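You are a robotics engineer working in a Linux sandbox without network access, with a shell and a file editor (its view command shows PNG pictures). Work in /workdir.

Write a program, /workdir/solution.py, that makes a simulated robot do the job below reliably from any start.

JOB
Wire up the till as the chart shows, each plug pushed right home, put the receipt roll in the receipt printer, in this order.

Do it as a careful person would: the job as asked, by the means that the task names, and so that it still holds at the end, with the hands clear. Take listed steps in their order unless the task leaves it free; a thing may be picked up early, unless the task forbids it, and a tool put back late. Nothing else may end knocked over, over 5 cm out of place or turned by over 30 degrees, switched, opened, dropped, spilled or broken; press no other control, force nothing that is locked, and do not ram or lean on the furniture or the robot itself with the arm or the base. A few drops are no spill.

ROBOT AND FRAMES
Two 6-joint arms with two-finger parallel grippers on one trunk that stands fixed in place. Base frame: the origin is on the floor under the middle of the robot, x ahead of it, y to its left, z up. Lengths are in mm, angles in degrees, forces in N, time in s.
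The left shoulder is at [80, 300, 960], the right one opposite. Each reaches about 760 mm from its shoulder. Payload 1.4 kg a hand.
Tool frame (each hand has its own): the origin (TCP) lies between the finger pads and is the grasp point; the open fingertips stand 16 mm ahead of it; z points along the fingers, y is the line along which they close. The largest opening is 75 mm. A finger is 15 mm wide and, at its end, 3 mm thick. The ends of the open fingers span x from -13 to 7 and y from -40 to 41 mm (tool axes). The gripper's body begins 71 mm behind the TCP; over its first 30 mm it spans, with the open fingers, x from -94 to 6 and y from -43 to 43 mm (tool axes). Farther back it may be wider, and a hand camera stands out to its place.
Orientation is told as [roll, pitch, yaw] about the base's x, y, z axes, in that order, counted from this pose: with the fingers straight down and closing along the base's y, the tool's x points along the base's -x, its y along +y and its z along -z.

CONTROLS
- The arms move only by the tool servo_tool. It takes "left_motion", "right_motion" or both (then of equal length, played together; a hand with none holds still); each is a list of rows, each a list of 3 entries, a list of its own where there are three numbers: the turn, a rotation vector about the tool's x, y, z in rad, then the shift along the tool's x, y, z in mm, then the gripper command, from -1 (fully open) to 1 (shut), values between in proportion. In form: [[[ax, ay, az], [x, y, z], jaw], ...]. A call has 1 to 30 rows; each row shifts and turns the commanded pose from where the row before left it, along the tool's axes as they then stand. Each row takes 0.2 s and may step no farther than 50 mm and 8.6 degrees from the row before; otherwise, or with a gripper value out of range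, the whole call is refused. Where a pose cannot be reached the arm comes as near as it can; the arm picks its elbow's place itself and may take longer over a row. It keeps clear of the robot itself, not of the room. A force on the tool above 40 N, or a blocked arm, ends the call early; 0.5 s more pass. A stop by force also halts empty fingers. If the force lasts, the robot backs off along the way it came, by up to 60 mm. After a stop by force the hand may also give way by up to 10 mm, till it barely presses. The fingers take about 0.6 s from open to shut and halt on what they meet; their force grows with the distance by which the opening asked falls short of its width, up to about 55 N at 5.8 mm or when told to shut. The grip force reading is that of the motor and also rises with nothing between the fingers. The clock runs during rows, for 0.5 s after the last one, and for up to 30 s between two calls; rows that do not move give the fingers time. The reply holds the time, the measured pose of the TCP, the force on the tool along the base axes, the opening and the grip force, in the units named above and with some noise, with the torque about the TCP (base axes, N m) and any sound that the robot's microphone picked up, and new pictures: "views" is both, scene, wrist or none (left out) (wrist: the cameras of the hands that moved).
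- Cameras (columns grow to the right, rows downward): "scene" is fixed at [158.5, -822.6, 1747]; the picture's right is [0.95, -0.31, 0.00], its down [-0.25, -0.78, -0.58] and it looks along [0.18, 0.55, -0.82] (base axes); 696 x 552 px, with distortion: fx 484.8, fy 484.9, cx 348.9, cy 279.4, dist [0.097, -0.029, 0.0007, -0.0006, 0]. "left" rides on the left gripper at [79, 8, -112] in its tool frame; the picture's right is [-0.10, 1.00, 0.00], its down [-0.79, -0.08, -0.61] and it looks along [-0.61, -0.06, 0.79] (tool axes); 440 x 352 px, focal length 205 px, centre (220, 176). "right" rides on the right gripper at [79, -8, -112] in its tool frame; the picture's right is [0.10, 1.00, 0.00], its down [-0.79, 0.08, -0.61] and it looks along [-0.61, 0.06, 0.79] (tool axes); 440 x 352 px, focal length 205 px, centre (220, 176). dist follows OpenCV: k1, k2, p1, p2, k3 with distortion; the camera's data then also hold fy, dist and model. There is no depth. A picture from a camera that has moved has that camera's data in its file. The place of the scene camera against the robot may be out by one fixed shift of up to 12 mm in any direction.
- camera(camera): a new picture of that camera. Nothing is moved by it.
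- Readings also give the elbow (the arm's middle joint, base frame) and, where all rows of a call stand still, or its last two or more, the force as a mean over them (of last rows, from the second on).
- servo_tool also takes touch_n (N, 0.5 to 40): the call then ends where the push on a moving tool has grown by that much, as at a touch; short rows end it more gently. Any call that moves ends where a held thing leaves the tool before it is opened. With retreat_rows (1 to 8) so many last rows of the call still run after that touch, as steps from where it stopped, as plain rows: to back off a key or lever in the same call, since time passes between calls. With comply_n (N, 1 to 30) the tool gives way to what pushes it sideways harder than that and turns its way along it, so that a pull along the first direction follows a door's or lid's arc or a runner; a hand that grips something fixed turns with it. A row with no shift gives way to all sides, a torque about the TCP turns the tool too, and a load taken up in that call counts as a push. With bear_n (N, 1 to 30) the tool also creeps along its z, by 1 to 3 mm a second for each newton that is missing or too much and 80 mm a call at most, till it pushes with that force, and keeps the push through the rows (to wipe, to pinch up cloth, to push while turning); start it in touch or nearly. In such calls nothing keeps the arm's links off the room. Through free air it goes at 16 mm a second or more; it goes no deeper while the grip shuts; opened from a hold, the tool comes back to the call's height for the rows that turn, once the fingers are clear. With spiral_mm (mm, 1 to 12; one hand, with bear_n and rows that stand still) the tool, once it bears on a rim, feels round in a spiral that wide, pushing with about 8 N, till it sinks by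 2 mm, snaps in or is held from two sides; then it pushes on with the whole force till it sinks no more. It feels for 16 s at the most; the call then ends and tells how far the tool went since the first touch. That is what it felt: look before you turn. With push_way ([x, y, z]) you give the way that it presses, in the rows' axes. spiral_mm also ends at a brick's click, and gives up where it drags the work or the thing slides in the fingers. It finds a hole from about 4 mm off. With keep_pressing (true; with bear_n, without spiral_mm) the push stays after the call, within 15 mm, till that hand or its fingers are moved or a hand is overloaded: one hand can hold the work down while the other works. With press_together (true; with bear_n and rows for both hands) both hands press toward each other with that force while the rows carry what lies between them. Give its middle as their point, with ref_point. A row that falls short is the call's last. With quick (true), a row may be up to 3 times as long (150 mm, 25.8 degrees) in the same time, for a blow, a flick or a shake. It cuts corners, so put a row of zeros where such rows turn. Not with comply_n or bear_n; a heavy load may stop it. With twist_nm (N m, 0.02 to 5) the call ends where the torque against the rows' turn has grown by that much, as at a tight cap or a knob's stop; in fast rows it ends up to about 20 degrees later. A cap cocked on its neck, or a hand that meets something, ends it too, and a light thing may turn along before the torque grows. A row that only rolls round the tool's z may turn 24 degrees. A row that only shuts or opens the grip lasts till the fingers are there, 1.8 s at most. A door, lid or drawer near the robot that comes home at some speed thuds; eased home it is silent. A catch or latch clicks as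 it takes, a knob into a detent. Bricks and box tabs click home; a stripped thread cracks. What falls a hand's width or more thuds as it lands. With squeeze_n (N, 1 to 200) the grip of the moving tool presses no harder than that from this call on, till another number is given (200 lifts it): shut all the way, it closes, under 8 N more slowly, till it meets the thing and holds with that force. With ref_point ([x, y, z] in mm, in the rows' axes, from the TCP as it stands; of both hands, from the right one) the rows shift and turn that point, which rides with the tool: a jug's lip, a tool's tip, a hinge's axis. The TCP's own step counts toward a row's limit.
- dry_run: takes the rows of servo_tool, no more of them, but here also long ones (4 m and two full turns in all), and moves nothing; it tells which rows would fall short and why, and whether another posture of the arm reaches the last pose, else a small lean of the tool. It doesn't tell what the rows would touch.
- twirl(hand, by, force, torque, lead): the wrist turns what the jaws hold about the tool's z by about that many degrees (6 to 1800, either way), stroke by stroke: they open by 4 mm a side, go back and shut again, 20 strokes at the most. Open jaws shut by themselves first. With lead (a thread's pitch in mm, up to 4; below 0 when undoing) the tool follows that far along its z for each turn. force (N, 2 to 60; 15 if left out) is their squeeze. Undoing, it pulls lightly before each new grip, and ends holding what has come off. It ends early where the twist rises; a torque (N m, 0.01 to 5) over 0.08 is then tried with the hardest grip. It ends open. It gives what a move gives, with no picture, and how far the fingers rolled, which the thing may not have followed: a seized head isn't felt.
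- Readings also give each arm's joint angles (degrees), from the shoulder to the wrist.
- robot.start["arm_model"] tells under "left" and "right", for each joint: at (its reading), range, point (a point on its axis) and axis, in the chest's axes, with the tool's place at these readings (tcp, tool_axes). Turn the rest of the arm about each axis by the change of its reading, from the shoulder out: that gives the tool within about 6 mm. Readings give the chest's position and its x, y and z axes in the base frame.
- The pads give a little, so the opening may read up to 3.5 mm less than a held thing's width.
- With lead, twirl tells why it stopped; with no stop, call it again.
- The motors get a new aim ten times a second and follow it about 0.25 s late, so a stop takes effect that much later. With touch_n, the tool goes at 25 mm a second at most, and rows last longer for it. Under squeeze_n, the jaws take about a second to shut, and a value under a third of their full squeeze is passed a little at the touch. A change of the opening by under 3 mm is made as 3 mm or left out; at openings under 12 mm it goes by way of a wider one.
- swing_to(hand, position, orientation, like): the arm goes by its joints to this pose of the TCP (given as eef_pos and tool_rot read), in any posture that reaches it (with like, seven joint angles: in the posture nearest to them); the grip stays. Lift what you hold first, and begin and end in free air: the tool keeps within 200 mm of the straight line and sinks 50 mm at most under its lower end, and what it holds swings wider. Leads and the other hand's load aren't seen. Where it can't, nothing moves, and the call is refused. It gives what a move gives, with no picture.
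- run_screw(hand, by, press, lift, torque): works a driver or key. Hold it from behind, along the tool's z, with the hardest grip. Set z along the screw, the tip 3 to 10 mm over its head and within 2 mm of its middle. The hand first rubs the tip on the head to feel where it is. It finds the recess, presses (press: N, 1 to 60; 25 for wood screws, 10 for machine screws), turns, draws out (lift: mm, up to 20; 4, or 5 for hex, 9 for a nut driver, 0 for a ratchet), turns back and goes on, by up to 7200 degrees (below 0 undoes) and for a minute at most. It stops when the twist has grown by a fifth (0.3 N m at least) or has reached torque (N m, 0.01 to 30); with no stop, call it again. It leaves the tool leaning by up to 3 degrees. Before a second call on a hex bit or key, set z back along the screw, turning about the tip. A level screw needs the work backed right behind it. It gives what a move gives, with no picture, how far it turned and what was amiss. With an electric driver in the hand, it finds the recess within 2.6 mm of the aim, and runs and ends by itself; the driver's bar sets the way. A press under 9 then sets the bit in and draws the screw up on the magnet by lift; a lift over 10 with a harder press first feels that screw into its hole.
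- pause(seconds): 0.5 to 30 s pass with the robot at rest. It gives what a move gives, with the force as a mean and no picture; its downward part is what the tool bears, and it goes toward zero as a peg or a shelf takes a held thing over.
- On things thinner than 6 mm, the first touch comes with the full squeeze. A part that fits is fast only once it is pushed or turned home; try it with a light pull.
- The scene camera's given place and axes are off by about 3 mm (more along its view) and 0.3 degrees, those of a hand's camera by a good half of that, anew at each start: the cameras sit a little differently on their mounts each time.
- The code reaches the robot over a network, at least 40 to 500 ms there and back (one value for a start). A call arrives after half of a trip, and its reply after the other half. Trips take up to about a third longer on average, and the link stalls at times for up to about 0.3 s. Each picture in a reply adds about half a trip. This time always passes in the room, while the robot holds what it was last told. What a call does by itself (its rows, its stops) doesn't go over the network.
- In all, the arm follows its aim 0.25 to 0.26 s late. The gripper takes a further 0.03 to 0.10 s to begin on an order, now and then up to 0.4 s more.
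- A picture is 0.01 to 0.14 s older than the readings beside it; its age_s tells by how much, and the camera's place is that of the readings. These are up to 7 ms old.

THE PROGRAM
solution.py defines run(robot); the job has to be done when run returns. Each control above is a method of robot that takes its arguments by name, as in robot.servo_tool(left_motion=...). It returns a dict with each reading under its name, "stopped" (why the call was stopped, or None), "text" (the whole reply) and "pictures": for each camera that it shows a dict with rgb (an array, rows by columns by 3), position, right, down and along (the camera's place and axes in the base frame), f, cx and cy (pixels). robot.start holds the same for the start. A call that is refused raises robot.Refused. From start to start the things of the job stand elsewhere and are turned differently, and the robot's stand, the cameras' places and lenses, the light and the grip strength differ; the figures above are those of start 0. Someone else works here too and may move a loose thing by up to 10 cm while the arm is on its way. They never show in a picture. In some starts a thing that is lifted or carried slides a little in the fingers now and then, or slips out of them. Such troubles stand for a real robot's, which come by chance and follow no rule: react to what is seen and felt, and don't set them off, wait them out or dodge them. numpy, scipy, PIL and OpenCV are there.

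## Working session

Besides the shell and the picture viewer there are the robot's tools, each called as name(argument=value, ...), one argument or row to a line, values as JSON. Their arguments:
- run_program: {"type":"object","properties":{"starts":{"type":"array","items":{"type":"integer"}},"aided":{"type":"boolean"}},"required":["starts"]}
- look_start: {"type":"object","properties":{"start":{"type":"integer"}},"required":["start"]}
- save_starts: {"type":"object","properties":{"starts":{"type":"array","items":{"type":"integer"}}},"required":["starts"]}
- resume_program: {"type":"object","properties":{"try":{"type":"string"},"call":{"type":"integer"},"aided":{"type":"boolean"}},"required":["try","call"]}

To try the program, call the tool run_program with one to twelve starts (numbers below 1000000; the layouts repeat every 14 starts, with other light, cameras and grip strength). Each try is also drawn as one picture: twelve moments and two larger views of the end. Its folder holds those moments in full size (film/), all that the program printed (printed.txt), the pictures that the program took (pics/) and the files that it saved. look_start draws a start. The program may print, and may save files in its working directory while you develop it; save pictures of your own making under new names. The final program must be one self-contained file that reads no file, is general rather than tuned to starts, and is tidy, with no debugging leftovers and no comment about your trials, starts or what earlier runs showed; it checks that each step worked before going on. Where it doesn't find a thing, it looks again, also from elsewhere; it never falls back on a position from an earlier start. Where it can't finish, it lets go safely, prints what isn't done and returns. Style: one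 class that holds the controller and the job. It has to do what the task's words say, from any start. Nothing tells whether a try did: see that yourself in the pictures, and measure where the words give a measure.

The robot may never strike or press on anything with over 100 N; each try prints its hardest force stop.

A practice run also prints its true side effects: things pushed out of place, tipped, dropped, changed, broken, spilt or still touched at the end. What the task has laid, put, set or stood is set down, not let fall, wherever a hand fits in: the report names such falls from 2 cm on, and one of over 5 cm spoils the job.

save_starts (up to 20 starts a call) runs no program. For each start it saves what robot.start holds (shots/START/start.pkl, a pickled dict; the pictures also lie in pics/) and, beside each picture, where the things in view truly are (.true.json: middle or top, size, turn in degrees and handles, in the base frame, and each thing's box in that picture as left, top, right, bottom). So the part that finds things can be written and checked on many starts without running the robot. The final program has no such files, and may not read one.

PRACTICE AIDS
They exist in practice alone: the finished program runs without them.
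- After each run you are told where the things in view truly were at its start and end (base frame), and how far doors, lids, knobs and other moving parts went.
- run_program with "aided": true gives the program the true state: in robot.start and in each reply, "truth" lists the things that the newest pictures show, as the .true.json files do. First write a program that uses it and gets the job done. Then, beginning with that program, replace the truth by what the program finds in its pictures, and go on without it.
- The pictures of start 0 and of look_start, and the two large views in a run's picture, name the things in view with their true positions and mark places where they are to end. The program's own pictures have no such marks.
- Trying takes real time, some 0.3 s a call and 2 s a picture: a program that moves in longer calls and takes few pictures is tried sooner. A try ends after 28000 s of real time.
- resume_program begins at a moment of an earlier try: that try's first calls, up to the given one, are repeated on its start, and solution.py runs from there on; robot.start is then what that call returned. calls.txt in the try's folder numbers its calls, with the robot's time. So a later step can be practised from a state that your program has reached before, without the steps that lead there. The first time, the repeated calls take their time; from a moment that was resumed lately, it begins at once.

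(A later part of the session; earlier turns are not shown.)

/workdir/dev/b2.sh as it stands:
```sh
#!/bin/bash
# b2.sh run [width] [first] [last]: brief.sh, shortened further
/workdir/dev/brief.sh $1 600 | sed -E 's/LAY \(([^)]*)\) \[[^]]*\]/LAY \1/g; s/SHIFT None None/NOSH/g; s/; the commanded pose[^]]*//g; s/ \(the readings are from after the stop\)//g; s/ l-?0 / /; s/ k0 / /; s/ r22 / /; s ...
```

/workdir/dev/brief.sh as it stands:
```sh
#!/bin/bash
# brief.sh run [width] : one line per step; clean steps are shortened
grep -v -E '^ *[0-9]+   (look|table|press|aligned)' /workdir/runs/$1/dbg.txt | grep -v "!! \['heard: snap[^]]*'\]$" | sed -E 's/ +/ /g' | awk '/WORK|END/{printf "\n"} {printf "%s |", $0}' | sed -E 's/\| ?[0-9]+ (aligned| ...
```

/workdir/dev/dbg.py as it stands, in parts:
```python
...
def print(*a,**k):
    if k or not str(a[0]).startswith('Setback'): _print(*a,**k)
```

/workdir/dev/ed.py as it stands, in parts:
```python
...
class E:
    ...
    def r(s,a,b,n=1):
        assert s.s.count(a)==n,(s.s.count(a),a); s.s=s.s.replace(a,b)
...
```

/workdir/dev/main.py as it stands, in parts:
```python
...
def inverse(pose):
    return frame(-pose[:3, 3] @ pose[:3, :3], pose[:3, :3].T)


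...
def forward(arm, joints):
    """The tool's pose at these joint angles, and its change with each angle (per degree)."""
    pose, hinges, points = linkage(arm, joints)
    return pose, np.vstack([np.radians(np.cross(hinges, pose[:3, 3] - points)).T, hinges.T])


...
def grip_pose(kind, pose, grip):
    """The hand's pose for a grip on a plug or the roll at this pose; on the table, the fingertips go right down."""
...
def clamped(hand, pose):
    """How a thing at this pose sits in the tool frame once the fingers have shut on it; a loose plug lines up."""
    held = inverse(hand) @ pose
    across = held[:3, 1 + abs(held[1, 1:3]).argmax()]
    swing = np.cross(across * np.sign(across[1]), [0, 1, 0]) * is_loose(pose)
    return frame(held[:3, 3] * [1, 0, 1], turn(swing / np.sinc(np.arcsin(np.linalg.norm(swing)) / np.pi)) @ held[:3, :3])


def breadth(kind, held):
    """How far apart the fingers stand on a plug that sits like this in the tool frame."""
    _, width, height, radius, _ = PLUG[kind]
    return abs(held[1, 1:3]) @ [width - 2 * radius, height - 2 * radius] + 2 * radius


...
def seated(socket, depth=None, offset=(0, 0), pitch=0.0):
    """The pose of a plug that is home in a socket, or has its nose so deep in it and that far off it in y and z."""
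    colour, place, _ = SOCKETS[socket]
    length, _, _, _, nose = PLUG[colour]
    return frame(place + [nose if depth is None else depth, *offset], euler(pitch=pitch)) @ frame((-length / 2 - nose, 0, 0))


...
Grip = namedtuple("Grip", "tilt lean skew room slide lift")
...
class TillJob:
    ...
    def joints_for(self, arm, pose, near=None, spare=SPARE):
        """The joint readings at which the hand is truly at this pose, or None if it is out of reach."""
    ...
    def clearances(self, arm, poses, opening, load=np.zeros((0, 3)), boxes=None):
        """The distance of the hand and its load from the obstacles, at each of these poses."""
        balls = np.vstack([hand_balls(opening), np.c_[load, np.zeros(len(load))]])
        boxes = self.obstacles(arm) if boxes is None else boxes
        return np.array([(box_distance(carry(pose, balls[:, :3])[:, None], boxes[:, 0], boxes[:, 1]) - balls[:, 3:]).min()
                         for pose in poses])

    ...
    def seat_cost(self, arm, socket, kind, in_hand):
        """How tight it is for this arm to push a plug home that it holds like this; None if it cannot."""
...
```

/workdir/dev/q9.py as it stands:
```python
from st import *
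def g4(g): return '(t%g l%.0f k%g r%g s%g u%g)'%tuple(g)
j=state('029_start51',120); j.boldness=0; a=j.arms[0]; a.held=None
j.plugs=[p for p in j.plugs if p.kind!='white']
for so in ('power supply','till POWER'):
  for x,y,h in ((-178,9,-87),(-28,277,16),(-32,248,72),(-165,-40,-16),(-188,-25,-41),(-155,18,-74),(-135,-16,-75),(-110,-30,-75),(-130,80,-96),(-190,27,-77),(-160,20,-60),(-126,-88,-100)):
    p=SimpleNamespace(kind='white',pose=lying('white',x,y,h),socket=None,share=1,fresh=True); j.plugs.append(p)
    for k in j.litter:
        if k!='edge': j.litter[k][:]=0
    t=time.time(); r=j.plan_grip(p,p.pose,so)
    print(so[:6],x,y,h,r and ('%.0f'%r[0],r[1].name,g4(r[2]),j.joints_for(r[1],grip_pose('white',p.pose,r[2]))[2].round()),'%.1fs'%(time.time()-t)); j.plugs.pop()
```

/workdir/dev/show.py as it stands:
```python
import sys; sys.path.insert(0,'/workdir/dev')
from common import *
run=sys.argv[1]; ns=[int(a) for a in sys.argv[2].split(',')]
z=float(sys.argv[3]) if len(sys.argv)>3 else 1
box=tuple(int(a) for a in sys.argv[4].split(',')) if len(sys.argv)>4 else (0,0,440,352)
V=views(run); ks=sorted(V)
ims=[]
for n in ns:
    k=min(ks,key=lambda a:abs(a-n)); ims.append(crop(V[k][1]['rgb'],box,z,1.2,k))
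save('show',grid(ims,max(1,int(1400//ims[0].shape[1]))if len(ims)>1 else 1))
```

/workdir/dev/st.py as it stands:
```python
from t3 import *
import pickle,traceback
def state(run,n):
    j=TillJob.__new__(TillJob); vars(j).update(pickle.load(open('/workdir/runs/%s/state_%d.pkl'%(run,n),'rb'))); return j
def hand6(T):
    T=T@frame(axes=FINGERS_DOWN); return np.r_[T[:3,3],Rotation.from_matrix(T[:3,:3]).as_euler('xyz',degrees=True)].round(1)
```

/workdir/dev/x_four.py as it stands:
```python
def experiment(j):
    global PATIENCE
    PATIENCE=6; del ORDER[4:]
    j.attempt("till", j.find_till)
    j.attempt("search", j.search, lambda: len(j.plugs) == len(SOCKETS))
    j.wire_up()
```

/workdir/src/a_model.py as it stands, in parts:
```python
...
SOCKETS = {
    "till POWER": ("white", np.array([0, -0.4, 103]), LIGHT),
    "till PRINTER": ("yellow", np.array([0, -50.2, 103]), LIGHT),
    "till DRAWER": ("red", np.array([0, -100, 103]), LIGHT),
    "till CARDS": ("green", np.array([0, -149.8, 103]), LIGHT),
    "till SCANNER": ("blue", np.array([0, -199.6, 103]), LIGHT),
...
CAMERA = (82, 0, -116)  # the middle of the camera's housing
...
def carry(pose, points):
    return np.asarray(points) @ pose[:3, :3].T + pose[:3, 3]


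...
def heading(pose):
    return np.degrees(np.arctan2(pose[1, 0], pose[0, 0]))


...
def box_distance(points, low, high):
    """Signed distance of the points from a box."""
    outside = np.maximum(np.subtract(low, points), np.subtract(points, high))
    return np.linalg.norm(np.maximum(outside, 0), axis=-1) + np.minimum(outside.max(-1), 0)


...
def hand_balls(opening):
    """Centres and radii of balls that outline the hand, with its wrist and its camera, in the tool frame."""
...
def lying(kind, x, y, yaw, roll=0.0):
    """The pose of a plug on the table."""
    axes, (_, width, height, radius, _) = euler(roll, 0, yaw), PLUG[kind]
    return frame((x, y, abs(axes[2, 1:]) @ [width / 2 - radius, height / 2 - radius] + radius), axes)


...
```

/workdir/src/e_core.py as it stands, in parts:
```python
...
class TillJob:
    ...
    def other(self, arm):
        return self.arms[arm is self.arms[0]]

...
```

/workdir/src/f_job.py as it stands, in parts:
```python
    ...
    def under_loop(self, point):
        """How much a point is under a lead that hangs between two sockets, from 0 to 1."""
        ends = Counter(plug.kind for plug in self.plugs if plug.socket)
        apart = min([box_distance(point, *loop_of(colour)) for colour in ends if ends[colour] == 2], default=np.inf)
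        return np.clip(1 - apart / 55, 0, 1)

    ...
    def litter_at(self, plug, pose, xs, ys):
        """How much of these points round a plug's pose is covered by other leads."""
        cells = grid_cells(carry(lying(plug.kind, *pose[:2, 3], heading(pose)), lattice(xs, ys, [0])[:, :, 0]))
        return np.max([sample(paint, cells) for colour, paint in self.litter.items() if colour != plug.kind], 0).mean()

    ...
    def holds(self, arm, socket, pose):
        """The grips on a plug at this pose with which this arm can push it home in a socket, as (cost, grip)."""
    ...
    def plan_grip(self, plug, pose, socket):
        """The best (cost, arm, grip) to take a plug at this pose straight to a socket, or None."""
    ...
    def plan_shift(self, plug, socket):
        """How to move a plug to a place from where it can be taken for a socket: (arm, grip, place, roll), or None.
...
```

```bash
cd /workdir && awk '$1>=36 && $1<=62' runs/031_start23/dbg.txt | cut -c1-175 | head -34; echo; awk '$1>=36 && $1<=50' runs/031_start51/dbg.txt | cut -c1-175 | head -14
```

```text
  36   look l marks 1 [-69.4 123.5 60.2 -0.6 -13.0 -0.2] corr [-4.5 -6.6 -1.6] held 1.00 [17.2 1.7 -1.4 -0.2 -34.8 0.1]
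  38   look l marks 2 [-53.1 126.9 50.1 0.4 -12.2 -0.2] corr [-1.0 -0.4 0.8] held 0.92 [17.0 1.7 -1.6 -0.2 -34.7 -0.0]
  40   look l marks 1 [-45.4 128.4 52.0 0.2 -12.0 0.2] corr [-0.2 -0.4 0.3] held 0.94 [16.8 1.8 -1.6 -0.3 -34.6 -0.1]
  41   aligned [4.6 -1.3 -0.1]
  42   press 8 [8.9 -0.6 0.3]
  43   press 15 [10.3 -0.5 0.3]
  44   press 21 [13.3 -0.4 0.1]
  45 !! ['stopped in row 9 (left hand): the arm was blocked (hand on something outside); the commanded pose is now the measured one']
  45   press 25 [13.7 -1.1 0.7]
  46 !! ['stopped in row 9 (left hand): the arm was blocked (hand on something outside); the commanded pose is now the measured one']
  46   press 28 [13.4 -1.6 0.7]
  47 !! ['stopped in row 12 (left hand): the arm was blocked (hand on something outside); the commanded pose is now the measured one']
  47   press 29 [14.9 -0.5 2.2]
  48 !! ['stopped in row 13 (left hand): the arm was blocked (hand on something outside); the commanded pose is now the measured one']
  48   press 30 [13.7 0.1 0.6]
  49 !! ['stopped in row 13 (left hand): the arm was blocked (hand on something outside); the commanded pose is now the measured one']
  49   press 31 [14.1 -2.1 1.2]
  49 MISSED receipt printer
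  50   press -2 [11.4 -2.0 0.9]
  51   press -5 [11.0 -1.4 0.9]
  52   press -9 [-20.1 -5.1 -7.2]
  54   look l marks 1 [-61.6 123.5 61.0 -1.4 -14.6 0.8] corr [-1.4 -0.8 -0.8] held 0.97 [16.7 1.8 -1.6 -0.3 -34.6 -0.1]
  57   look l marks 2 [-51.5 126.4 47.4 -0.3 -12.8 0.4] corr [0.4 0.1 0.7] held 0.94 [16.7 1.9 -1.7 -0.3 -34.4 -0.1]
  59   look l marks 1 [-44.5 127.2 51.7 0.1 -12.6 -0.1] corr [0.0 -0.2 0.1] held 0.92 [16.8 1.8 -1.8 -0.2 -34.8 -0.2]
  61   aligned [4.3 -1.0 0.8]
  62   press 8 [5.7 -0.6 0.7]

  36   look l marks 1 [-68.6 124.7 60.1 -0.5 -13.7 -0.5] corr [-3.0 -5.8 -1.2] held 1.00 [18.5 1.5 -1.4 0.0 -34.5 -0.1]
  38   look l marks 2 [-53.5 128.9 50.4 0.0 -12.4 0.1] corr [-0.8 -0.5 0.5] held 0.98 [18.4 1.6 -1.7 -0.1 -34.1 -0.2]
  40   look l marks 1 [-46.6 128.4 51.9 0.2 -12.7 0.3] corr [-0.1 -0.3 0.2] held 0.95 [18.3 1.6 -1.7 -0.0 -33.9 -0.1]
  41   aligned [4.7 -1.0 0.1]
  42   press 8 [7.0 -0.5 -0.2]
  43   press 15 [10.5 -0.7 -0.3]
  44 !! ['heard: snap']
  44   press 21 [15.3 -0.8 0.1]
  47   look l marks 3 [-34.4 127.9 111.9 -0.3 -13.4 -0.6] corr [-1.5 -0.0 -1.4]
  47   out receipt printer -0.32 1.00
  47 HOME receipt printer
  49   look l marks 4 [-149.2 -119.0 167.1 0.4 -0.5 -0.6] corr [1.2 -0.2 0.6]
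  49   table y(-139 -134 6 / -80)1.0 g(-178 -63 6 / 94)1.0 b(-110 -181 5 / 79)1.0 r(-70 -461 5 / -90)1.0 r(-70 -108 7 / 90)0.9? g(-148 -410 6 / -84)0.9? b(-177 -523 6 / -101)0
  49 WORK till PRINTER : l yellow (-139 -134 6 / -80) (t43 l0 k12 r22 s-3 u0)
```

```bash
cd /workdir/dev && head -40 trunk.py | cut -c1-220; head -20 trunkfit.py | cut -c1-220
```

```text
def experiment(j):
    out=[]
    for arm in j.arms[:1]:
        here=tool_reading(j.reply,arm.name)
        for y,z,tilt,yaw in product((-100,0,80,160,240,320),(760,850,1100),(20,45,70),(-40,0,40)):
            if z==1100 and tilt<45 or z<1000 and tilt>45: continue
            poses=[frame((x,y,z),hand_axes(yaw,tilt)) for x in np.r_[500:200:-10]]
            rows=[]; p=here
            for q in poses:
                m=inverse(p)@q; p=q; rows.append([turn_vector(m[:3,:3]).tolist(),m[:3,3].tolist(),-1])
            r=j.robot._r.dry_run(**{arm.name+'_motion':rows})
            out.append((arm.name,poses,r['text']))
    _pk.dump(out,open('trunk.pkl','wb')); say(out[3][2][:1500])
import sys,pickle,re; sys.path.insert(0,'/workdir/dev')
from main import *
from common import load
np.set_printoptions(precision=0,suppress=True,linewidth=200)
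j=TillJob(SimpleNamespace(start=load(0))); arm=j.arms[0]
o=pickle.load(open('runs/022_start0/trunk.pkl','rb')); R={}
for (name,poses,t),(y,z,tilt,yaw) in zip(o,[c for c in product((-100,0,80,160,240,320),(760,850,1100),(20,45,70),(-40,0,40)) if not(c[1]==1100 and c[2]<45 or c[1]<1000 and c[2]>45)]):
    m=re.search(r"\(row (\d+): (.*?); short by ([0-9.]+) mm",t)
    s='free'
    if m:
        k=int(m[1])-1; p=shifted(poses[k],[float(m[3]),0,0]); cam=carry(p,(82,0,-116))
        s='%s x%d cam%s'%('B' if 'body' in m[2] else 'o',p[0,3],cam.round().astype(int).tolist())
    R.setdefault((z,tilt,yaw),[]).append(s)
for k,v in R.items(): print(k,' | '.join(v))
```

```bash
cd /workdir && OMP_NUM_THREADS=1 python dev/trunkfit.py 2>&1 | cut -c1-200 | grep -v "^(1100" | sed 's/cam//g; s/, /,/g'
```

```text
(760,20,-40) o x533 [444,-25,841] | B x270 [181,75,841] | B x270 [181,155,841] | B x270 [181,235,841] | B x270 [181,315,841] | B x270 [181,395,841]
(760,20,0) o x547 [430,-100,841] | B x303 [186,0,841] | B x303 [186,80,841] | B x303 [186,160,841] | B x302 [185,240,841] | B x302 [185,320,841]
(760,20,40) o x574 [485,-175,841] | B x281 [192,-75,841] | B x281 [192,5,841] | B x281 [192,85,841] | B x281 [192,165,841] | B x281 [192,245,841]
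(760,45,-40) B x286 [179,-10,784] | B x286 [179,90,784] | B x286 [179,170,784] | B x286 [179,250,784] | B x286 [179,330,784] | B x286 [179,410,784]
(760,45,0) B x321 [181,-100,784] | B x322 [182,0,784] | B x322 [182,80,784] | B x322 [182,160,784] | B x322 [182,240,784] | B x322 [182,320,784]
(760,45,40) o x555 [448,-190,784] | B x295 [188,-90,784] | B x295 [188,-10,784] | B x295 [188,70,784] | B x295 [188,150,784] | B x295 [188,230,784]
(850,20,-40) o x557 [468,-25,931] | free | free | free | B x216 [127,315,931] | free
(850,20,0) o x569 [452,-100,931] | free | free | free | B x244 [127,240,931] | B x256 [139,320,931]
(850,20,40) o x592 [503,-175,931] | o x504 [415,-75,931] | free | free | free | free
(850,45,-40) free | free | free | B x225 [118,250,874] | B x225 [118,330,874] | free
(850,45,0) free | free | free | free | B x265 [125,240,874] | B x264 [124,320,874]
(850,45,40) o x567 [460,-190,874] | o x250 [143,-90,874] | o x222 [115,-10,874] | free | free | B x238 [131,230,874]
```

```bash
cd /workdir && f(){ awk -v a=$2 -v b=$3 '$1>=a && $1<=b' runs/$1/dbg.txt | grep -E "aligned|press [0-9]|MISS|HOME|held|snap" | sed -E 's/look l marks ([0-9]).*held/m\1/; s/ +/ /g; s/^ ?[0-9]+ //' | tr '\n' ';' | sed -E 's/(m[0-9] [0-9.]+ \[[^]]*\];)+(m[0-9] [0-9.]+ \[[^]]*\];)/\2/g; s/press /p/g; s/MISSED[^;]*;/\n/g' | cut -c1-260; echo; }; f 031_start65 178 272; f 031_start79 34 88; f 031_start9 90 120
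```

```text
m1 0.64 [13.7 0.8 -5.8 -0.1 -20.5 -0.0];aligned [-0.0 -1.3 -0.4];p8 [-0.3 0.4 -0.5];p15 [-0.1 -0.9 -0.7];p21 [-0.2 -0.8 0.1];
m1 0.74 [13.9 0.7 -5.8 -0.0 -20.8 -0.0];aligned [0.4 1.1 1.9];p8 [-0.2 1.6 1.6];p15 [0.1 1.5 1.4];p21 [-0.1 1.7 1.1];
m1 0.62 [13.9 0.8 -5.9 -0.0 -20.6 -0.0];aligned [0.5 1.7 0.6];p8 [-0.2 2.4 0.3];p15 [0.0 2.3 -0.1];p21 [0.0 2.2 0.2];
m0 0.66 [14.1 0.7 -6.0 0.0 -21.0 -0.1];aligned [0.2 -2.6 -1.7];p8 [-0.3 -0.6 -1.3];p15 [-0.0 -1.5 -1.5];p21 [0.0 -1.6 -1.5];
m0 0.77 [13.9 0.7 -5.8 0.0 -20.6 -0.1];aligned [0.4 -2.0 0.4];p8 [0.3 -3.5 1.2];p15 [4.0 -2.2 1.4];!! ['heard: snap'];p21 [9.3 -2.3 1.5];HOME power supply;

m1 1.00 [17.9 -1.0 -2.3 -0.1 -35.4 -0.3];aligned [1.1 -0.1 -0.1];p8 [0.9 0.2 -0.1];p15 [1.0 0.1 -0.1];p21 [1.1 0.4 -0.2];
m1 0.95 [17.5 -0.9 -2.2 -0.1 -35.4 -0.3];aligned [0.8 -0.1 -0.5];p8 [0.4 0.3 -0.5];p15 [0.6 0.1 -0.4];p21 [1.4 -0.1 0.5];
m1 0.92 [16.4 -0.7 -1.9 -0.0 -34.3 -0.4];aligned [0.2 0.6 0.3];p8 [-0.0 1.0 0.5];p15 [0.2 0.9 0.6];p21 [0.2 1.1 0.7];
m2 0.91 [16.4 -0.6 -1.9 -0.1 -34.4 -0.3];aligned [1.4 -2.3 -0.2];p8 [7.0 -1.1 1.1];p15 [8.6 -1.3 0.9];!! ['heard: snap'];p21 [11.7 -1.4 1.3];HOME receipt printer;

m1 0.74 [16.6 1.4 -5.1 0.0 -29.1 -0.2];aligned [1.1 0.2 -1.6];p8 [0.5 0.8 -1.5];p15 [0.7 0.6 -1.5];p21 [0.7 0.8 -1.7];
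m1 0.64 [15.9 1.5 -4.6 0.0 -29.6 -0.1];aligned [1.0 -0.6 0.2];p8 [0.7 -0.3 -0.1];p15 [4.9 -0.1 1.8];!! ['heard: snap'];p21 [9.8 -0.9 1.7];
```

```bash
cd /workdir && cat > /tmp/e2.py <<'E'
import sys; sys.path.insert(0,'/workdir/dev')
from ed import E
with E('src/a_model.py') as e:
    e.r('''CAMERA = (82, 0, -116)  # the middle of the camera's housing
''','')
    e.r('''TRUNK = np.array([((-80, -435, 770), (160, 435, 845)), ((-80, -350, 0), (105, 350, 1000))])  # boxes in the base frame
''','''# Boxes in the base frame round the slab that bears the arms, and round their feet.
TRUNK = np.array([((-80, -435, 770), (160, 435, 845)), ((45, 265, 845), (115, 335, 1000)), ((45, -335, 845), (115, -265, 1000))])
''')
    e.r("(*CAMERA, 24)","(82, 0, -116, 24)")
    e.r('''def roll_of(pose):''','''def ball_distance(pose, balls, boxes):
    """The least distance between some balls, given in the frame of this pose, and some boxes."""
    return (box_distance(carry(pose, balls[:, :3])[:, None], boxes[:, 0], boxes[:, 1]) - balls[:, 3:]).min()


def roll_of(pose):''')
with E('src/e_core.py') as e:
    e.r("[(14, 0, -13)]","[(14, 0, -15)]")
    e.r('''        return np.array([(box_distance(carry(pose, balls[:, :3])[:, None], boxes[:, 0], boxes[:, 1]) - balls[:, 3:]).min()
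                         for pose in poses])
''','''        return np.array([ball_distance(pose, balls, boxes) for pose in poses])
''')
    e.r("box_distance(carry(tool, CAMERA), TRUNK[:, 0], TRUNK[:, 1]).min() < 35 + margin / 2.5","ball_distance(tool, balls, TRUNK) < 11 + margin / 4")
    e.r('''        other = self.other(arm)
        resting =''','''        other, balls = self.other(arm), hand_balls(25)
        resting =''')
with E('src/f_job.py') as e:
    e.r("side * 75)","side * 70)")
    e.r('''            cost += 150 * self.litter_at(plug, place, np.r_[-24:31:6], np.r_[-24:25:4])
''','''            cost += 150 * self.litter_at(plug, place, np.r_[-24:31:6], np.r_[-24:25:4]) + self.cramp(place)
''')
    e.r('''    def grips(self, plug''','''    def cramp(self, pose):
        """The cost of working at a pose so near a shoulder that the arm is folded tight."""
        return max(0, 270 - min(np.linalg.norm(carry(self.till, pose[:3, 3])[:2] - arm.points[0][:2]) for arm in self.arms))

    def grips(self, plug''')
    e.r("+ 60 * (side > 0) + 90 * (first != socket))","+ 60 * (side > 0) + 110 * (first != socket) + self.cramp(place))")
    e.r("slack + 150","1.2 * slack + 150")
E
python /tmp/e2.py && ./build.sh x_four.py && cd dev && sed -i 's/^from t3 import \*$/from t3 import *\nCAMERA=(82,0,-116)/' st.py && cat >> q9.py <<'E'
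so='power supply'
for x,y,h in ((-150,5,-81),(-162,23,-81),(-149,163,-81),(-188,-25,-41)):
    p=SimpleNamespace(kind='white',pose=lying('white',x,y,h),socket=None,share=1,fresh=True); j2=state('029_start51',120); j2.boldness=0; j2.arms[0].held=None
    j2.plugs=[p for p in j2.plugs if p.kind!='white']+[p]; t=time.time(); r=j2.plan_shift(p,so); print(x,y,h,r and (g4(r[1]),r[2][:2,3].round(),heading(r[2]).round()),round(time.time()-t))
for x in (-166,-150,-135,-110):
    p=SimpleNamespace(kind='white',pose=lying('white',x,235-325-.55*x,-70),socket=None,share=1,fresh=True); r=j2.plan_grip(p,p.pose,'till POWER')
    print(x,r and g4(r[2]),j2.cramp(p.pose).round(),60*j2.under_loop(p.pose[:3,3]))
print([ (so,[g4(g) for c,g in j2.holds(j2.arms[0],so,lying(SOCKETS[so][0],-150,0,0))]) for so in ('power supply','receipt printer')])
E
OMP_NUM_THREADS=1 python q9.py | sed 's/np.float64//'
```

```text
power  -178 9 -87 ('48', 'left', '(t35 l0 k-12 r22 s-3 u0)', (162.0)) 0.4s
power  -28 277 16 None 0.4s
power  -32 248 72 ('28', 'left', '(t35 l0 k0 r22 s-3 u0)', (141.0)) 0.2s
power  -165 -40 -16 ('47', 'left', '(t43 l0 k12 r22 s1 u0)', (160.0)) 0.3s
power  -188 -25 -41 None 0.7s
power  -155 18 -74 ('87', 'left', '(t20 l-9 k-12 r22 s-13 u0)', (149.0)) 0.7s
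power  -135 -16 -75 ('62', 'left', '(t35 l0 k0 r22 s-3 u0)', (160.0)) 0.3s
power  -110 -30 -75 ('63', 'left', '(t43 l0 k0 r22 s1 u0)', (159.0)) 0.3s
power  -130 80 -96 ('56', 'left', '(t35 l0 k0 r22 s-3 u0)', (152.0)) 0.3s
power  -190 27 -77 None 0.8s
power  -160 20 -60 None 0.8s
power  -126 -88 -100 ('61', 'left', '(t43 l0 k0 r22 s1 u0)', (145.0)) 0.3s
till P -178 9 -87 ('48', 'left', '(t35 l0 k-12 r22 s-3 u0)', (162.0)) 0.8s
till P -28 277 16 None 0.5s
till P -32 248 72 ('22', 'left', '(t43 l0 k0 r22 s-3 u0)', (144.0)) 0.2s
till P -165 -40 -16 ('47', 'left', '(t43 l0 k12 r22 s1 u0)', (160.0)) 0.6s
till P -188 -25 -41 None 1.7s
till P -155 18 -74 ('90', 'left', '(t20 l-9 k-12 r22 s-13 u0)', (149.0)) 1.6s
till P -135 -16 -75 ('60', 'left', '(t43 l0 k-12 r22 s-3 u0)', (160.0)) 0.5s
till P -110 -30 -75 ('58', 'left', '(t43 l0 k0 r22 s-3 u0)', (159.0)) 0.4s
till P -130 80 -96 ('56', 'left', '(t35 l0 k0 r22 s-3 u0)', (152.0)) 0.5s
till P -190 27 -77 None 1.7s
till P -160 20 -60 None 1.7s
till P -126 -88 -100 ('55', 'left', '(t43 l0 k0 r22 s-3 u0)', (145.0)) 0.3s
-150 5 -81 ('(t0 l0 k0 r22 s0 u0)', array([-150., -145.]), (-81.0)) 4
-162 23 -81 ('(t0 l0 k0 r22 s0 u0)', array([-137., -127.]), (-81.0)) 4
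-149 163 -81 ('(t20 l-26 k-20 r12 s0 u0)', array([-70., 253.]), (-51.0)) 7
-188 -25 -41 ('(t0 l0 k0 r22 s0 u0)', array([-138., -145.]), (-41.0)) 3
-166 None 51.0 45.74448149409828
-150 (t27 l0 k-12 r22 s-10 u0) 33.0 60.0
-135 (t43 l0 k-12 r22 s-3 u0) 17.0 60.0Traceback (most recent call last):
  File "/workdir/dev/q9.py", line 18, in <module>
    print(x,r and g4(r[2]),j2.cramp(p.pose).round(),60*j2.under_loop(p.pose[:3,3]))
                           ^^^^^^^^^^^^^^^^^^^^^^
AttributeError: 'int' object has no attribute 'round'
```

```bash
cd /workdir && sed -i 's/(160, 435, 845)), ((45/(157, 435, 845)), ((45/' src/a_model.py && sed -i 's/TRUNK) < 11 + margin \/ 4/TRUNK) < 11 + margin \/ 2.5/' src/e_core.py && ./build.sh x_four.py && cd dev && sed -i 's/j2.cramp(p.pose).round()/round(j2.cramp(p.pose))/' q9.py && OMP_NUM_THREADS=1 python q9.py | sed 's/np.float64//' | tail -9; cd ..; sed -i 's/PATIENCE=6; del ORDER\[4:\]/PATIENCE=8/' dev/x_four.py; cat > dev/x_cap.py <<'E'
PATIENCE=9
E
./build.sh x_cap.py
```

```text
-150 5 -81 ('(t0 l0 k0 r22 s0 u0)', array([-150., -145.]), (-81.0)) 4
-162 23 -81 ('(t0 l0 k0 r22 s0 u0)', array([-137., -127.]), (-81.0)) 4
-149 163 -81 ('(t0 l-26 k-20 r12 s0 u0)', array([-70., 253.]), (-51.0)) 6
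-188 -25 -41 ('(t0 l0 k0 r22 s0 u0)', array([-138., -145.]), (-41.0)) 3
-166 None 51 45.74448149409828
-150 (t27 l0 k-12 r22 s-10 u0) 33 60.0
-135 (t43 l0 k-12 r22 s-3 u0) 17 60.0
-110 (t43 l0 k0 r22 s-3 u0) 0 60.0
[('power supply', ['(t20 l0 k0 r22 s-13 u0)']), ('receipt printer', [])]
```

```bash
cd /workdir/dev && cat > p9b.py <<'E'
from st import *
for run,n in (('029_start51',120),('029_start9',22)):
  j=state(run,n); a=j.arms[0]; a.held=None
  for p in j.plugs: p.socket=None
  for so in ('receipt printer',):
    kind=SOCKETS[so][0]; P=lying(kind,-150,0,0)
    for tilt,slide in ((14,-13),(14,-15),(12,-16)):
      g=Grip(tilt,0,0,22,slide,0); ih=clamped(grip_pose(kind,P,g),P); out=[]
      for pose in (seated(so),seated(so,-16),seated(so,-10,(0,25)),seated(so,-40,(0,5)),seated(so,-25,(0,12)),seated(so,-15,(0,35))):
        h=pose@inverse(ih); q=j.joints_for(a,h); B=hand_balls(25); D=box_distance(carry(forward(a,q)[0],B[:,:3])[:,None],TRUNK[:,0],TRUNK[:,1])-B[:,3:]
        out.append('%d@%s'%(D.min(),np.unravel_index(D.argmin(),D.shape)[0]))
      h=seated(so)@inverse(ih)
      print(run[-2:],so[:6],tilt,slide,*out,'clear %.1f'%j.clearances(a,[h],breadth(kind,ih))[0],j.seat_cost(a,so,kind,ih) is not None)
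E
OMP_NUM_THREADS=1 python p9b.py
```

```text
51 receip 14 -13 41@156 25@156 46@156 18@156 30@156 53@156 clear 5.4 True
51 receip 14 -15 40@156 24@156 46@156 17@156 29@156 52@156 clear 7.1 True
51 receip 12 -16 43@156 27@156 49@156 21@156 32@156 56@156 clear 6.2 True
t9 receip 14 -13 43@156 27@156 47@156 19@156 30@156 53@156 clear 5.4 True
t9 receip 14 -15 42@156 26@156 46@156 18@156 30@156 52@156 clear 7.1 True
t9 receip 12 -16 45@156 29@156 50@156 22@156 33@156 56@156 clear 6.2 True
```

run_program(
  starts=[9,23,37,79],
  aided=true,
)

```text
start 9: the program ran to its end; ended at 1617 s after 543 calls; force stops 0; side effects: none; picture: runs/032_start9/film.png
truly, at the start (base frame, mm): white lead middle [303.0, 418.0, 744.0]; white plug middle [393.0, 269.0, 746.0], turned -146.0 degrees; white plug middle [222.0, 572.0, 746.0], turned 30.0 degrees; yellow lead middle [284.0, 453.0, 743.0]; yellow plug middle [433.0, 362.0, 747.0], turned -122.0 degrees; yellow plug middle [136.0, 546.0, 747.0], turned 55.0 degrees; red lead middle [571.0, 170.0, 743.0]; red plug middle [447.0, 295.0, 747.0], turned 45.0 degrees; red plug middle [694.0, 46.0, 747.0], turned -135.0 degrees; green lead middle [472.0, 138.0, 743.0]; green plug middle [339.0, 250.0, 745.0], turned 50.0 degrees; green plug middle [605.0, 27.0, 745.0], turned -130.0 degrees; blue lead middle [573.0, 72.0, 743.0]; blue plug middle [471.0, 214.0, 745.0], turned 34.0 degrees; blue plug middle [664.0, -74.0, 745.0], turned -146.0 degrees; receipt roll middle [159.0, 619.0, 769.0], turned 45.0 degrees
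truly, at the end (base frame, mm): white lead middle [280.0, 447.0, 795.0]; white plug middle [408.0, 409.0, 843.0], turned -46.0 degrees; white plug middle [243.0, 575.0, 770.0], turned -155.0 degrees; yellow lead middle [353.0, 408.0, 825.0]; yellow plug middle [446.0, 375.0, 843.0], turned -46.0 degrees; yellow plug middle [319.0, 502.0, 780.0], turned -43.0 degrees; red lead middle [436.0, 255.0, 792.0]; red plug middle [523.0, 297.0, 780.0], turned -45.0 degrees; red plug middle [481.0, 340.0, 843.0], turned -45.0 degrees; green lead middle [498.0, 198.0, 794.0]; green plug middle [623.0, 193.0, 780.0], turned -49.0 degrees; green plug middle [515.0, 303.0, 843.0], turned -45.0 degrees; blue lead middle [606.0, 80.0, 743.0]; blue plug middle [676.0, -57.0, 745.0], turned -165.0 degrees; receipt roll middle [159.0, 619.0, 769.0], turned 45.0 degrees; receipt printer top [368.0, 552.0, 780.0], turned -45.0 degrees
Not done: no plug is home in the scanner socket; no plug is home in the till SCANNER socket; the roll is not in the printer.

start 23: the program ran to its end; ended at 2420 s after 833 calls; force stops 0; side effects: none; picture: runs/032_start23/film.png
truly, at the start (base frame, mm): white lead middle [303.0, 418.0, 744.0]; white plug middle [393.0, 269.0, 746.0], turned -146.0 degrees; white plug middle [222.0, 572.0, 746.0], turned 30.0 degrees; yellow lead middle [284.0, 453.0, 743.0]; yellow plug middle [433.0, 362.0, 747.0], turned -122.0 degrees; yellow plug middle [136.0, 546.0, 747.0], turned 55.0 degrees; red lead middle [571.0, 170.0, 743.0]; red plug middle [447.0, 295.0, 747.0], turned 45.0 degrees; red plug middle [694.0, 46.0, 747.0], turned -135.0 degrees; green lead middle [472.0, 138.0, 743.0]; green plug middle [339.0,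 250.0, 745.0], turned 50.0 degrees; green plug middle [605.0, 27.0, 745.0], turned -130.0 degrees; blue lead middle [573.0, 72.0, 743.0]; blue plug middle [471.0, 214.0, 745.0], turned 34.0 degrees; blue plug middle [664.0, -74.0, 745.0], turned -146.0 degrees; receipt roll middle [159.0, 619.0, 769.0], turned 45.0 degrees
truly, at the end (base frame, mm): white lead middle [281.0, 446.0, 793.0]; white plug middle [409.0, 409.0, 843.0], turned -45.0 degrees; white plug middle [243.0, 574.0, 770.0], turned -42.0 degrees; yellow lead middle [316.0, 398.0, 796.0]; yellow plug middle [446.0, 375.0, 843.0], turned -45.0 degrees; yellow plug middle [318.0, 501.0, 780.0], turned -45.0 degrees; red lead middle [450.0, 243.0, 793.0]; red plug middle [482.0, 339.0, 843.0], turned -42.0 degrees; red plug middle [524.0, 297.0, 780.0], turned -45.0 degrees; green lead middle [500.0, 200.0, 797.0]; green plug middle [625.0, 193.0, 780.0], turned -45.0 degrees; green plug middle [515.0, 303.0, 843.0], turned -45.0 degrees; blue lead middle [573.0, 137.0, 811.0]; blue plug middle [702.0, 116.0, 780.0], turned 134.0 degrees; blue plug middle [550.0, 268.0, 843.0], turned 135.0 degrees; receipt roll middle [367.0, 550.0, 804.0], turned 45.0 degrees
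The till is wired up and the roll is in the printer.

start 37: the program ran to its end; ended at 2178 s after 640 calls; force stops 3, the hardest at 40 N; side effects: none; picture: runs/032_start37/film.png
truly, at the start (base frame, mm): white lead middle [303.0, 418.0, 744.0]; white plug middle [393.0, 269.0, 746.0], turned -146.0 degrees; yellow lead middle [284.0, 453.0, 743.0]; yellow plug middle [433.0, 362.0, 747.0], turned -122.0 degrees; yellow plug middle [136.0, 546.0, 747.0], turned 55.0 degrees; red lead middle [571.0, 170.0, 743.0]; red plug middle [447.0, 295.0, 747.0], turned 45.0 degrees; red plug middle [694.0, 46.0, 747.0], turned -135.0 degrees; green lead middle [472.0, 138.0, 743.0]; green plug middle [339.0, 250.0, 745.0], turned 50.0 degrees; green plug middle [605.0, 27.0, 745.0], turned -130.0 degrees; blue lead middle [573.0, 72.0, 743.0]; blue plug middle [471.0, 214.0, 745.0], turned 34.0 degrees; blue plug middle [664.0, -74.0, 745.0], turned -146.0 degrees; receipt roll middle [159.0, 619.0, 769.0], turned 45.0 degrees
truly, at the end (base frame, mm): white lead middle [278.0, 445.0, 795.0]; white plug middle [243.0, 575.0, 770.0], turned -44.0 degrees; white plug middle [408.0, 408.0, 842.0], turned -45.0 degrees; yellow lead middle [332.0, 372.0, 793.0]; yellow plug middle [445.0, 375.0, 842.0], turned -46.0 degrees; yellow plug middle [319.0, 502.0, 780.0], turned -44.0 degrees; red lead middle [466.0, 238.0, 788.0]; red plug middle [481.0, 338.0, 842.0], turned -42.0 degrees; red plug middle [524.0, 297.0, 780.0], turned -45.0 degrees; green lead middle [502.0, 198.0, 796.0]; green plug middle [625.0, 193.0, 780.0], turned -45.0 degrees; green plug middle [515.0, 303.0, 843.0], turned -45.0 degrees; blue lead middle [659.0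, 57.0, 743.0]; blue plug middle [542.0, 6.0, 745.0], turned 150.0 degrees; blue plug middle [685.0, -48.0, 745.0], turned 164.0 degrees; receipt roll middle [159.0, 619.0, 769.0], turned 45.0 degrees
Not done: no plug is home in the scanner socket; no plug is home in the till SCANNER socket; the roll is not in the printer.

start 79: the program ran to its end; ended at 2028 s after 617 calls; force stops 3, the hardest at 40 N; side effects: none; picture: runs/032_start79/film.png
truly, at the start (base frame, mm): white lead middle [303.0, 418.0, 744.0]; white plug middle [393.0, 269.0, 746.0], turned -146.0 degrees; white plug middle [222.0, 572.0, 746.0], turned 30.0 degrees; yellow lead middle [284.0, 453.0, 743.0]; yellow plug middle [433.0, 362.0, 747.0], turned -122.0 degrees; yellow plug middle [136.0, 546.0, 747.0], turned 55.0 degrees; red lead middle [571.0, 170.0, 743.0]; red plug middle [447.0, 295.0, 747.0], turned 45.0 degrees; red plug middle [694.0, 46.0, 747.0], turned -135.0 degrees; green lead middle [472.0, 138.0, 743.0]; green plug middle [339.0, 250.0, 745.0], turned 50.0 degrees; green plug middle [605.0, 27.0, 745.0], turned -130.0 degrees; blue lead middle [573.0, 72.0, 743.0]; blue plug middle [471.0, 214.0, 745.0], turned 34.0 degrees; blue plug middle [664.0, -74.0, 745.0], turned -146.0 degrees; receipt roll middle [159.0, 619.0, 769.0], turned 45.0 degrees
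truly, at the end (base frame, mm): white lead middle [279.0, 446.0, 797.0]; white plug middle [243.0, 575.0, 770.0], turned -45.0 degrees; white plug middle [409.0, 409.0, 843.0], turned -45.0 degrees; yellow lead middle [319.0, 384.0, 796.0]; yellow plug middle [446.0, 375.0, 843.0], turned -45.0 degrees; yellow plug middle [318.0, 502.0, 780.0], turned -45.0 degrees; red lead middle [432.0, 258.0, 791.0]; red plug middle [481.0, 340.0, 843.0], turned -45.0 degrees; red plug middle [524.0, 297.0, 780.0], turned -45.0 degrees; green lead middle [473.0, 174.0, 792.0]; green plug middle [561.0, 62.0, 748.0], turned -137.0 degrees; green plug middle [515.0, 303.0, 843.0], turned -45.0 degrees; blue lead middle [582.0, 31.0, 750.0]; blue plug middle [700.0, 116.0, 778.0], turned -51.0 degrees; blue plug middle [472.0, 64.0, 745.0], turned 83.0 degrees; receipt roll middle [159.0, 619.0, 769.0], turned 45.0 degrees
Not done: no plug is home in the card reader socket; no plug is home in the till SCANNER socket; the roll is not in the printer.
```

```bash
cd /workdir; for r in 9 23 37 79; do echo == $r; dev/b2.sh 032_start$r 135 1 26 | grep -v -E "^ ?[0-9]+ [A-Za-z ]+: l [a-z]+ \([^)]*\) +(\([^)]*\) )?w[0-9.]+ (LAY [^A-Z]*)?HOME$"; done
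```

```text
== 9
 20 printer : l yellow (-102 302 7/101) (t14 s-15) SB has moved
 53 PRINTER : l yellow (-135 -129 7/-77)  w14.9 HOME SHIFT (-155 -148 6/-68) 0
 80 power supply : l white (-180 -58 6/-38) (t20 r12 s0) w12.0 SHIFT (-145 -135 6/-59) 0
 94 power supply : l white (-170 -135 6/-29) (t20 s0) w12.0
 108 power supply : l white (-168 -126 6/-22) (t20 s-13) SB lies tipped
 110 power supply : l white (-168 -127 7/-20)R22 (t20 l22 r12 s-13) w12.2 LAY -110 -30 6/-70 HOME
 138 POWER : l white (-119 -15 7/-65) (t35 s-3) w12.0 M HOME
 186 drawer : l red (-69 -462 5/-86) (t48.5 s-7) w14.4 LAY -110 -374 7/-70 M M M M M <the held thing left the tool> SB the red slipped 
 305 DRAWER : l red (-67 -397 6/-48)  w15.1 HOME SHIFT (-173 -381 6/-83) 0
 330 card reader : l green (-148 -411 5/-83) (t35 s0 u6.05) w15.6
 377 card reader : l green (-123 -417 5/-71) (t48.5 s1) SB lies tipped
 379 card reader : l green (-125 -415 6/-72)R-16 (t48.5 l-7 s1) w16.1 SB sits askew in the fingers
 400 card reader : l green (-126 -402 5/-82)  w15.8 <blocked (outside)> <blocked (outside)> M HOME NOSH SHIFT (-195 -243 6/-161) 0 NOSH
 452 scanner : l blue (-107 -190 6/66) (t0 k180 s0 u6.05) w15.8 <pop'> out 3.36 0.62 OUT
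 493 CARDS : l green (-129 -157 6/31) (t43 r12 s-7) w15.8 HOME SHIFT (-183 -399 6/-151) 0
 518 scanner : r blue (-158 -519 6/-121) (t35 l-18 k160 r12 s0) SB there is no free way SHIFT (-183 -429 6/-151) 0
 520 scanner : r blue (-158 -519 6/-121) (t35 l-18 k160 r12 s0) SB there is no free way SHIFT (-183 -429 6/-151) 0
 520 scanner : r blue (-158 -519 6/-121) (t35 l-18 k160 r12 s0) SB there is no free way SHIFT (-183 -429 6/-151) 0
 520 scanner : r blue (-158 -519 6/-121) (t35 l-18 k160 s0) SB there is no free way SHIFT (-183 -429 6/-151) 0
 520 scanner : r blue (-158 -519 6/-121) (t35 l-18 k160 s0) SB there is no free way SHIFT (-183 -429 6/-151) 0
 520 scanner : r blue (-158 -519 6/-121) (t35 l-18 k160 r12 s0) SB there is no free way SHIFT (-183 -429 6/-151) 0
 520 scanner : r blue (-158 -519 6/-121) (t35 l-18 k160 r12 s0) SB there is no free way SHIFT (-183 -429 6/-151) 0
 520 scanner : r blue (-158 -519 6/-121) (t35 l-18 k160 r12 s0) SB there is no free way SHIFT (-183 -429 6/-151) 0
== 23
 48 PRINTER : l yellow (-114 -106 6/-55)  w15.0 HOME NOSH SB no white plug is within reach
 74 power supply : l white (-141 23 6/-69) (t14 l-9 k-12 r12 s-15) SB is not where it was NOSH SHIFT (-140 -127 6/-69) 0
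 78 power supply : l white (-140 23 6/-69) (t0 l10 s0) w12.8 <pop'> OUT out 2.27 1.00
 104 check : l yellow (-18 -50 103/0)  w15.0 <blocked> M <pop'> HOME SHIFT (-97 7 7/50) 0
 141 printer : l yellow (-72 37 7/50) (t35 s0) w15.0
 180 power supply : l white (-51 209 7/54) (t20 s-13) w12.0 LAY -110 -30 6/-70 HOME SHIFT (-70 206 6/-59) 0
 211 POWER : l white (-126 -4 7/-59) (t20 k20 s0 u7.15) w11.8 <pop'> OUT
 238 PRINTER : l yellow (-45 -5 6/-32)  w15.0 HOME SHIFT (-70 255 6/-15) 0
 262 POWER : l white (-79 165 6/-15) (t20 l-10 k-20 s0) w12.0
 332 DRAWER : l red (-102 -408 7/-68)  w15.0 HOME SHIFT (-173 -380 6/-85) 0
 357 card reader : l green (-148 -410 5/-85) (t35 s0 u6.05) w16.3 SHIFT (-128 -252 6/46) 0
 376 card reader : l green (-178 -42 5/76) (t0 k-20 s0) w16.2
 391 card reader : l green (-173 -429 5/-34)  w15.8 LAY -135 -401 6/-70 HOME SHIFT (-104 -420 6/-87) 0
 421 card reader : l green (-129 -390 5/-57) (t35 s0 u6.05) w15.8
 438 card reader : l green (-108 -409 7/-72)  SB the fingers missed
 452 card reader : l green (-111 -410 7/-73) (t43 k12 s-3) SB lies tipped
 454 card reader : l green (-112 -408 8/-72)R19 (t43 l10 r12 s-3) w15.8 HOME
 508 scanner : l blue (-16 -200 103/0) (t48.5 l-30 s-3) w18.7 <pop'> HOME
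 552 SCANNER : l blue (-148 -432 6/-56)  SB lies tipped NOSH
 554 SCANNER : l blue (-16 -415 40/0) (t48.5 l-30 s-3) w18.9 <pop, thud'> LAY -135 -450 6/-70 HOME
 610 scanner : l blue (-16 -200 103/0) (t48.5 l-30 s-3) w18.7 <pop'> HOME
== 37
 50 PRINTER : l yellow (-138 -134 7/-81) (t43 k12 s-3) < 40 N> w15.0 HOME NOSH SHIFT (-180 -159 6/-74) 0 NOSH SHIFT (-154 -160 6/-73) 0
 78 power supply : l white (-154 20 6/-73) (t0 s0) w12.0
 93 power supply : l white (-153 -164 7/-83) (t20 k12 s-13) w12.0 LAY -110 -30 6/-70 M M M M HOME SHIFT (-114 -36 6/-88) 0
 188 POWER : l white (-89 -6 6/-58) (t0 l10 k-20 r12 s0 u7.15) SB is not where it was
 196 POWER : l white (-78 -23 7/-94) (t48.5 k12 s-3) w12.0 out 3.94 0.70 HOME
 268 DRAWER : l red (-72 -411 7/-58)  w15.0 HOME SHIFT (-173 -380 6/-84) 0
 295 card reader : l green (-148 -410 5/-84) (t35 s0 u6.05) w15.6
 312 card reader : l green (-172 -382 5/-83)  w15.9 LAY -110 -414 6/-70 HOME SHIFT (-97 -412 6/-68) 0
 342 card reader : l green (-122 -412 5/-68) (t35 s0 u6.05) SB otherface NOSH
 355 card reader : l green (-16 -150 103/0)  w16.2 <pop'> LAY -135 -401 6/-70 HOME out 2.54 0.97 out 2.67 0.72
 407 card reader : l green (-132 -400 6/-79) (t43 r12 s-3) SB lies tipped
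 409 card reader : l green (-132 -403 5/-79)R17 (t48.5 l8 r12 s-3) SB the fingers missed
 422 card reader : l green (-132 -401 5/-84) (t43 r12 s-7) w16.2 HOME NOSH SHIFT (-195 -244 6/-160) 0 NOSH SHIFT (-195 -242 6/-167) 0
 451 scanner : l blue (-111 -182 6/73) (t0 k180 s0 u6.05) w15.9 <pop'> out 2.27 1.00 OUT SHIFT (-70 -266 6/42) 0
 487 CARDS : l green (-122 -116 6/42) (t20 s0 u6.05) w15.9
 504 CARDS : l green (-79 -241 5/8)  w15.9 HOME SHIFT (-183 -412 6/-129) 0
 534 scanner : l blue (-158 -502 6/-129) (t35 l34 r12 s0) SB the fingers missed SHIFT (-195 -393 6/-149) 0
 549 scanner : r blue (-149 -513 6/-119) (t35 l-26 k160 r12 s0) SB the fingers missed NOSH SHIFT (-193 -386 6/-156) -35.00
 565 scanner : l blue (-193 -236 7/144)R-71 (t0 l-10 k200 s0) SB lies tipped NOSH SHIFT (-195 -231 6/-148) -35.00
 568 scanner : l blue (-197 -231 9/152)R-56 (t0 l-26 k180 s0) SB is not where it was SHIFT (-175 -422 6/-121) 0
 572 scanner : l blue (-150 -512 6/-121) (t35 l34 r12 s0) < 40 N> SB stopped ( 40 N
 581 scanner : l blue (-196 -230 5/152) (t20 l-10 k180 s0) w16.8 NOSH SHIFT (-194 -407 6/-164) 0
 600 scanner : r blue (-194 -257 5/166) (t35 k180 s0) SB lies tipped NOSH SHIFT (-195 -378 6/-164) 0
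 603 scanner : r blue (-191 -258 7/166)P-11 (t35 k180 s0) w15.9
== 79
 20 printer : l yellow (-110 305 7/101) (t14 s-15) SB has moved
 22 printer : l yellow (-112 290 5/100) (t14 s-15) w15.0 LAY -135 -121 7/-70 M HOME
 66 PRINTER : l yellow (-117 -126 6/-66)  w15.0 HOME NOSH SB no white plug is within reach SHIFT (-70 248 6/47) 0
 93 power supply : l white (-130 248 6/47) (t0 l18 k20 s0) SB is not where it was
 128 POWER : l white (-144 -16 6/-71) (t35 k-12 s-7) < 40 N> w12.1 HOME
 184 DRAWER : l red (-56 -370 7/-41)  SB otherface NOSH
 195 DRAWER : l red (-16 -160 40/0) (t48.5 s-10) w15.2 <pop'> LAY -110 -374 7/-70 HOME
 238 DRAWER : l red (-81 -409 7/-59)  w15.1 HOME SHIFT (-173 -380 6/-84) 0
 263 card reader : l green (-148 -410 6/-84) (t35 s0 u6.05) w15.7
 278 card reader : l green (-173 -381 5/-82)  w15.8 LAY -110 -414 6/-70 HOME SHIFT (-122 -412 6/-99) 0
 307 card reader : l green (-122 -412 6/-69) (t35 s0 u6.05) SB otherface NOSH
 318 card reader : l green (-16 -150 103/0) (t43 s-7) w16.1 <pop'> LAY -135 -401 6/-70 HOME
 362 card reader : l green (-133 -396 5/-77) (t43 r12 s-7) SB the fingers missed
 375 card reader : l green (-134 -397 5/-82) (t43 k12 s-3) SB lies tipped
 377 card reader : l green (-134 -398 7/-82)R17 (t43 l17 r12 s-3) SB lies tipped
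 379 card reader : l green (-134 -400 5/-82) (t43 r12 s-3) SB the fingers missed
 393 card reader : l green (-135 -398 6/-82) (t48.5 r12 s-3) SB the fingers missed NOSH SHIFT (-135 -243 6/50) 0 NOSH SHIFT (-87 -273 6
 408 scanner : l blue (-112 -183 6/74) (t0 k180 s0 u6.05) w15.8 <the held thing left the tool> SB stopped (the held thing left the tool
 421 scanner : l blue (-87 -273 8/44) (t43 l-9 k-12 s-3) SB has moved
 450 scanner : l blue (-16 -200 103/0) (t48.5 l-30 s-3) w18.8 <pop'> HOME out 2.56 0.88 out 2.18 0.80 out 2.83 0.93
 494 check : l green (-18 -150 103/0)  w16.1 M <pop'> HOME SHIFT (-195 -303 6/-176) 0
 535 SCANNER : l blue (-203 -303 7/64) (t0 k180 s0 u6.05) w16.0 SHIFT (-195 -317 6/-177) 0
 552 SCANNER : l blue (-217 -287 6/123) (t35 k180 r12 s0) SB lies tipped SHIFT (-195 -320 6/-177) 0
```

```bash
cd /workdir && python dev/show.py 032_start79 305,309,364,408 1.5 && grep -E "table" runs/032_start79/dbg.txt | awk '$1>=300 && $1<=410' | cut -c1-150 | head -5
```

```text
 307   table b(-178 -522 7 / -99)1.0 g(-122 -412 6 / -69)1.0 b(-110 -183 5 / 80)0.5? roll (-49 325 32 / -1)
 362   table b(-174 -520 6 / -107)1.0 g(-133 -396 5 / -77)0.9 b(-110 -183 5 / 80)0.5? roll (-49 325 32 / -1)
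 375   table b(-174 -520 6 / -106)1.0 g(-134 -397 5 / -82)1.0 b(-110 -183 5 / 80)0.4? roll (-49 325 32 / -1)
 393   table g(-135 -398 6 / -82)1.0 b(-175 -522 6 / -103)1.0 b(-110 -183 5 / 80)0.4? roll (-49 325 32 / -1)
 406   table g(-136 -399 6 / -83)1.0 b(-175 -523 6 / -102)1.0 b(-110 -183 5 / 80)0.3? roll (-49 325 32 / -1)
```

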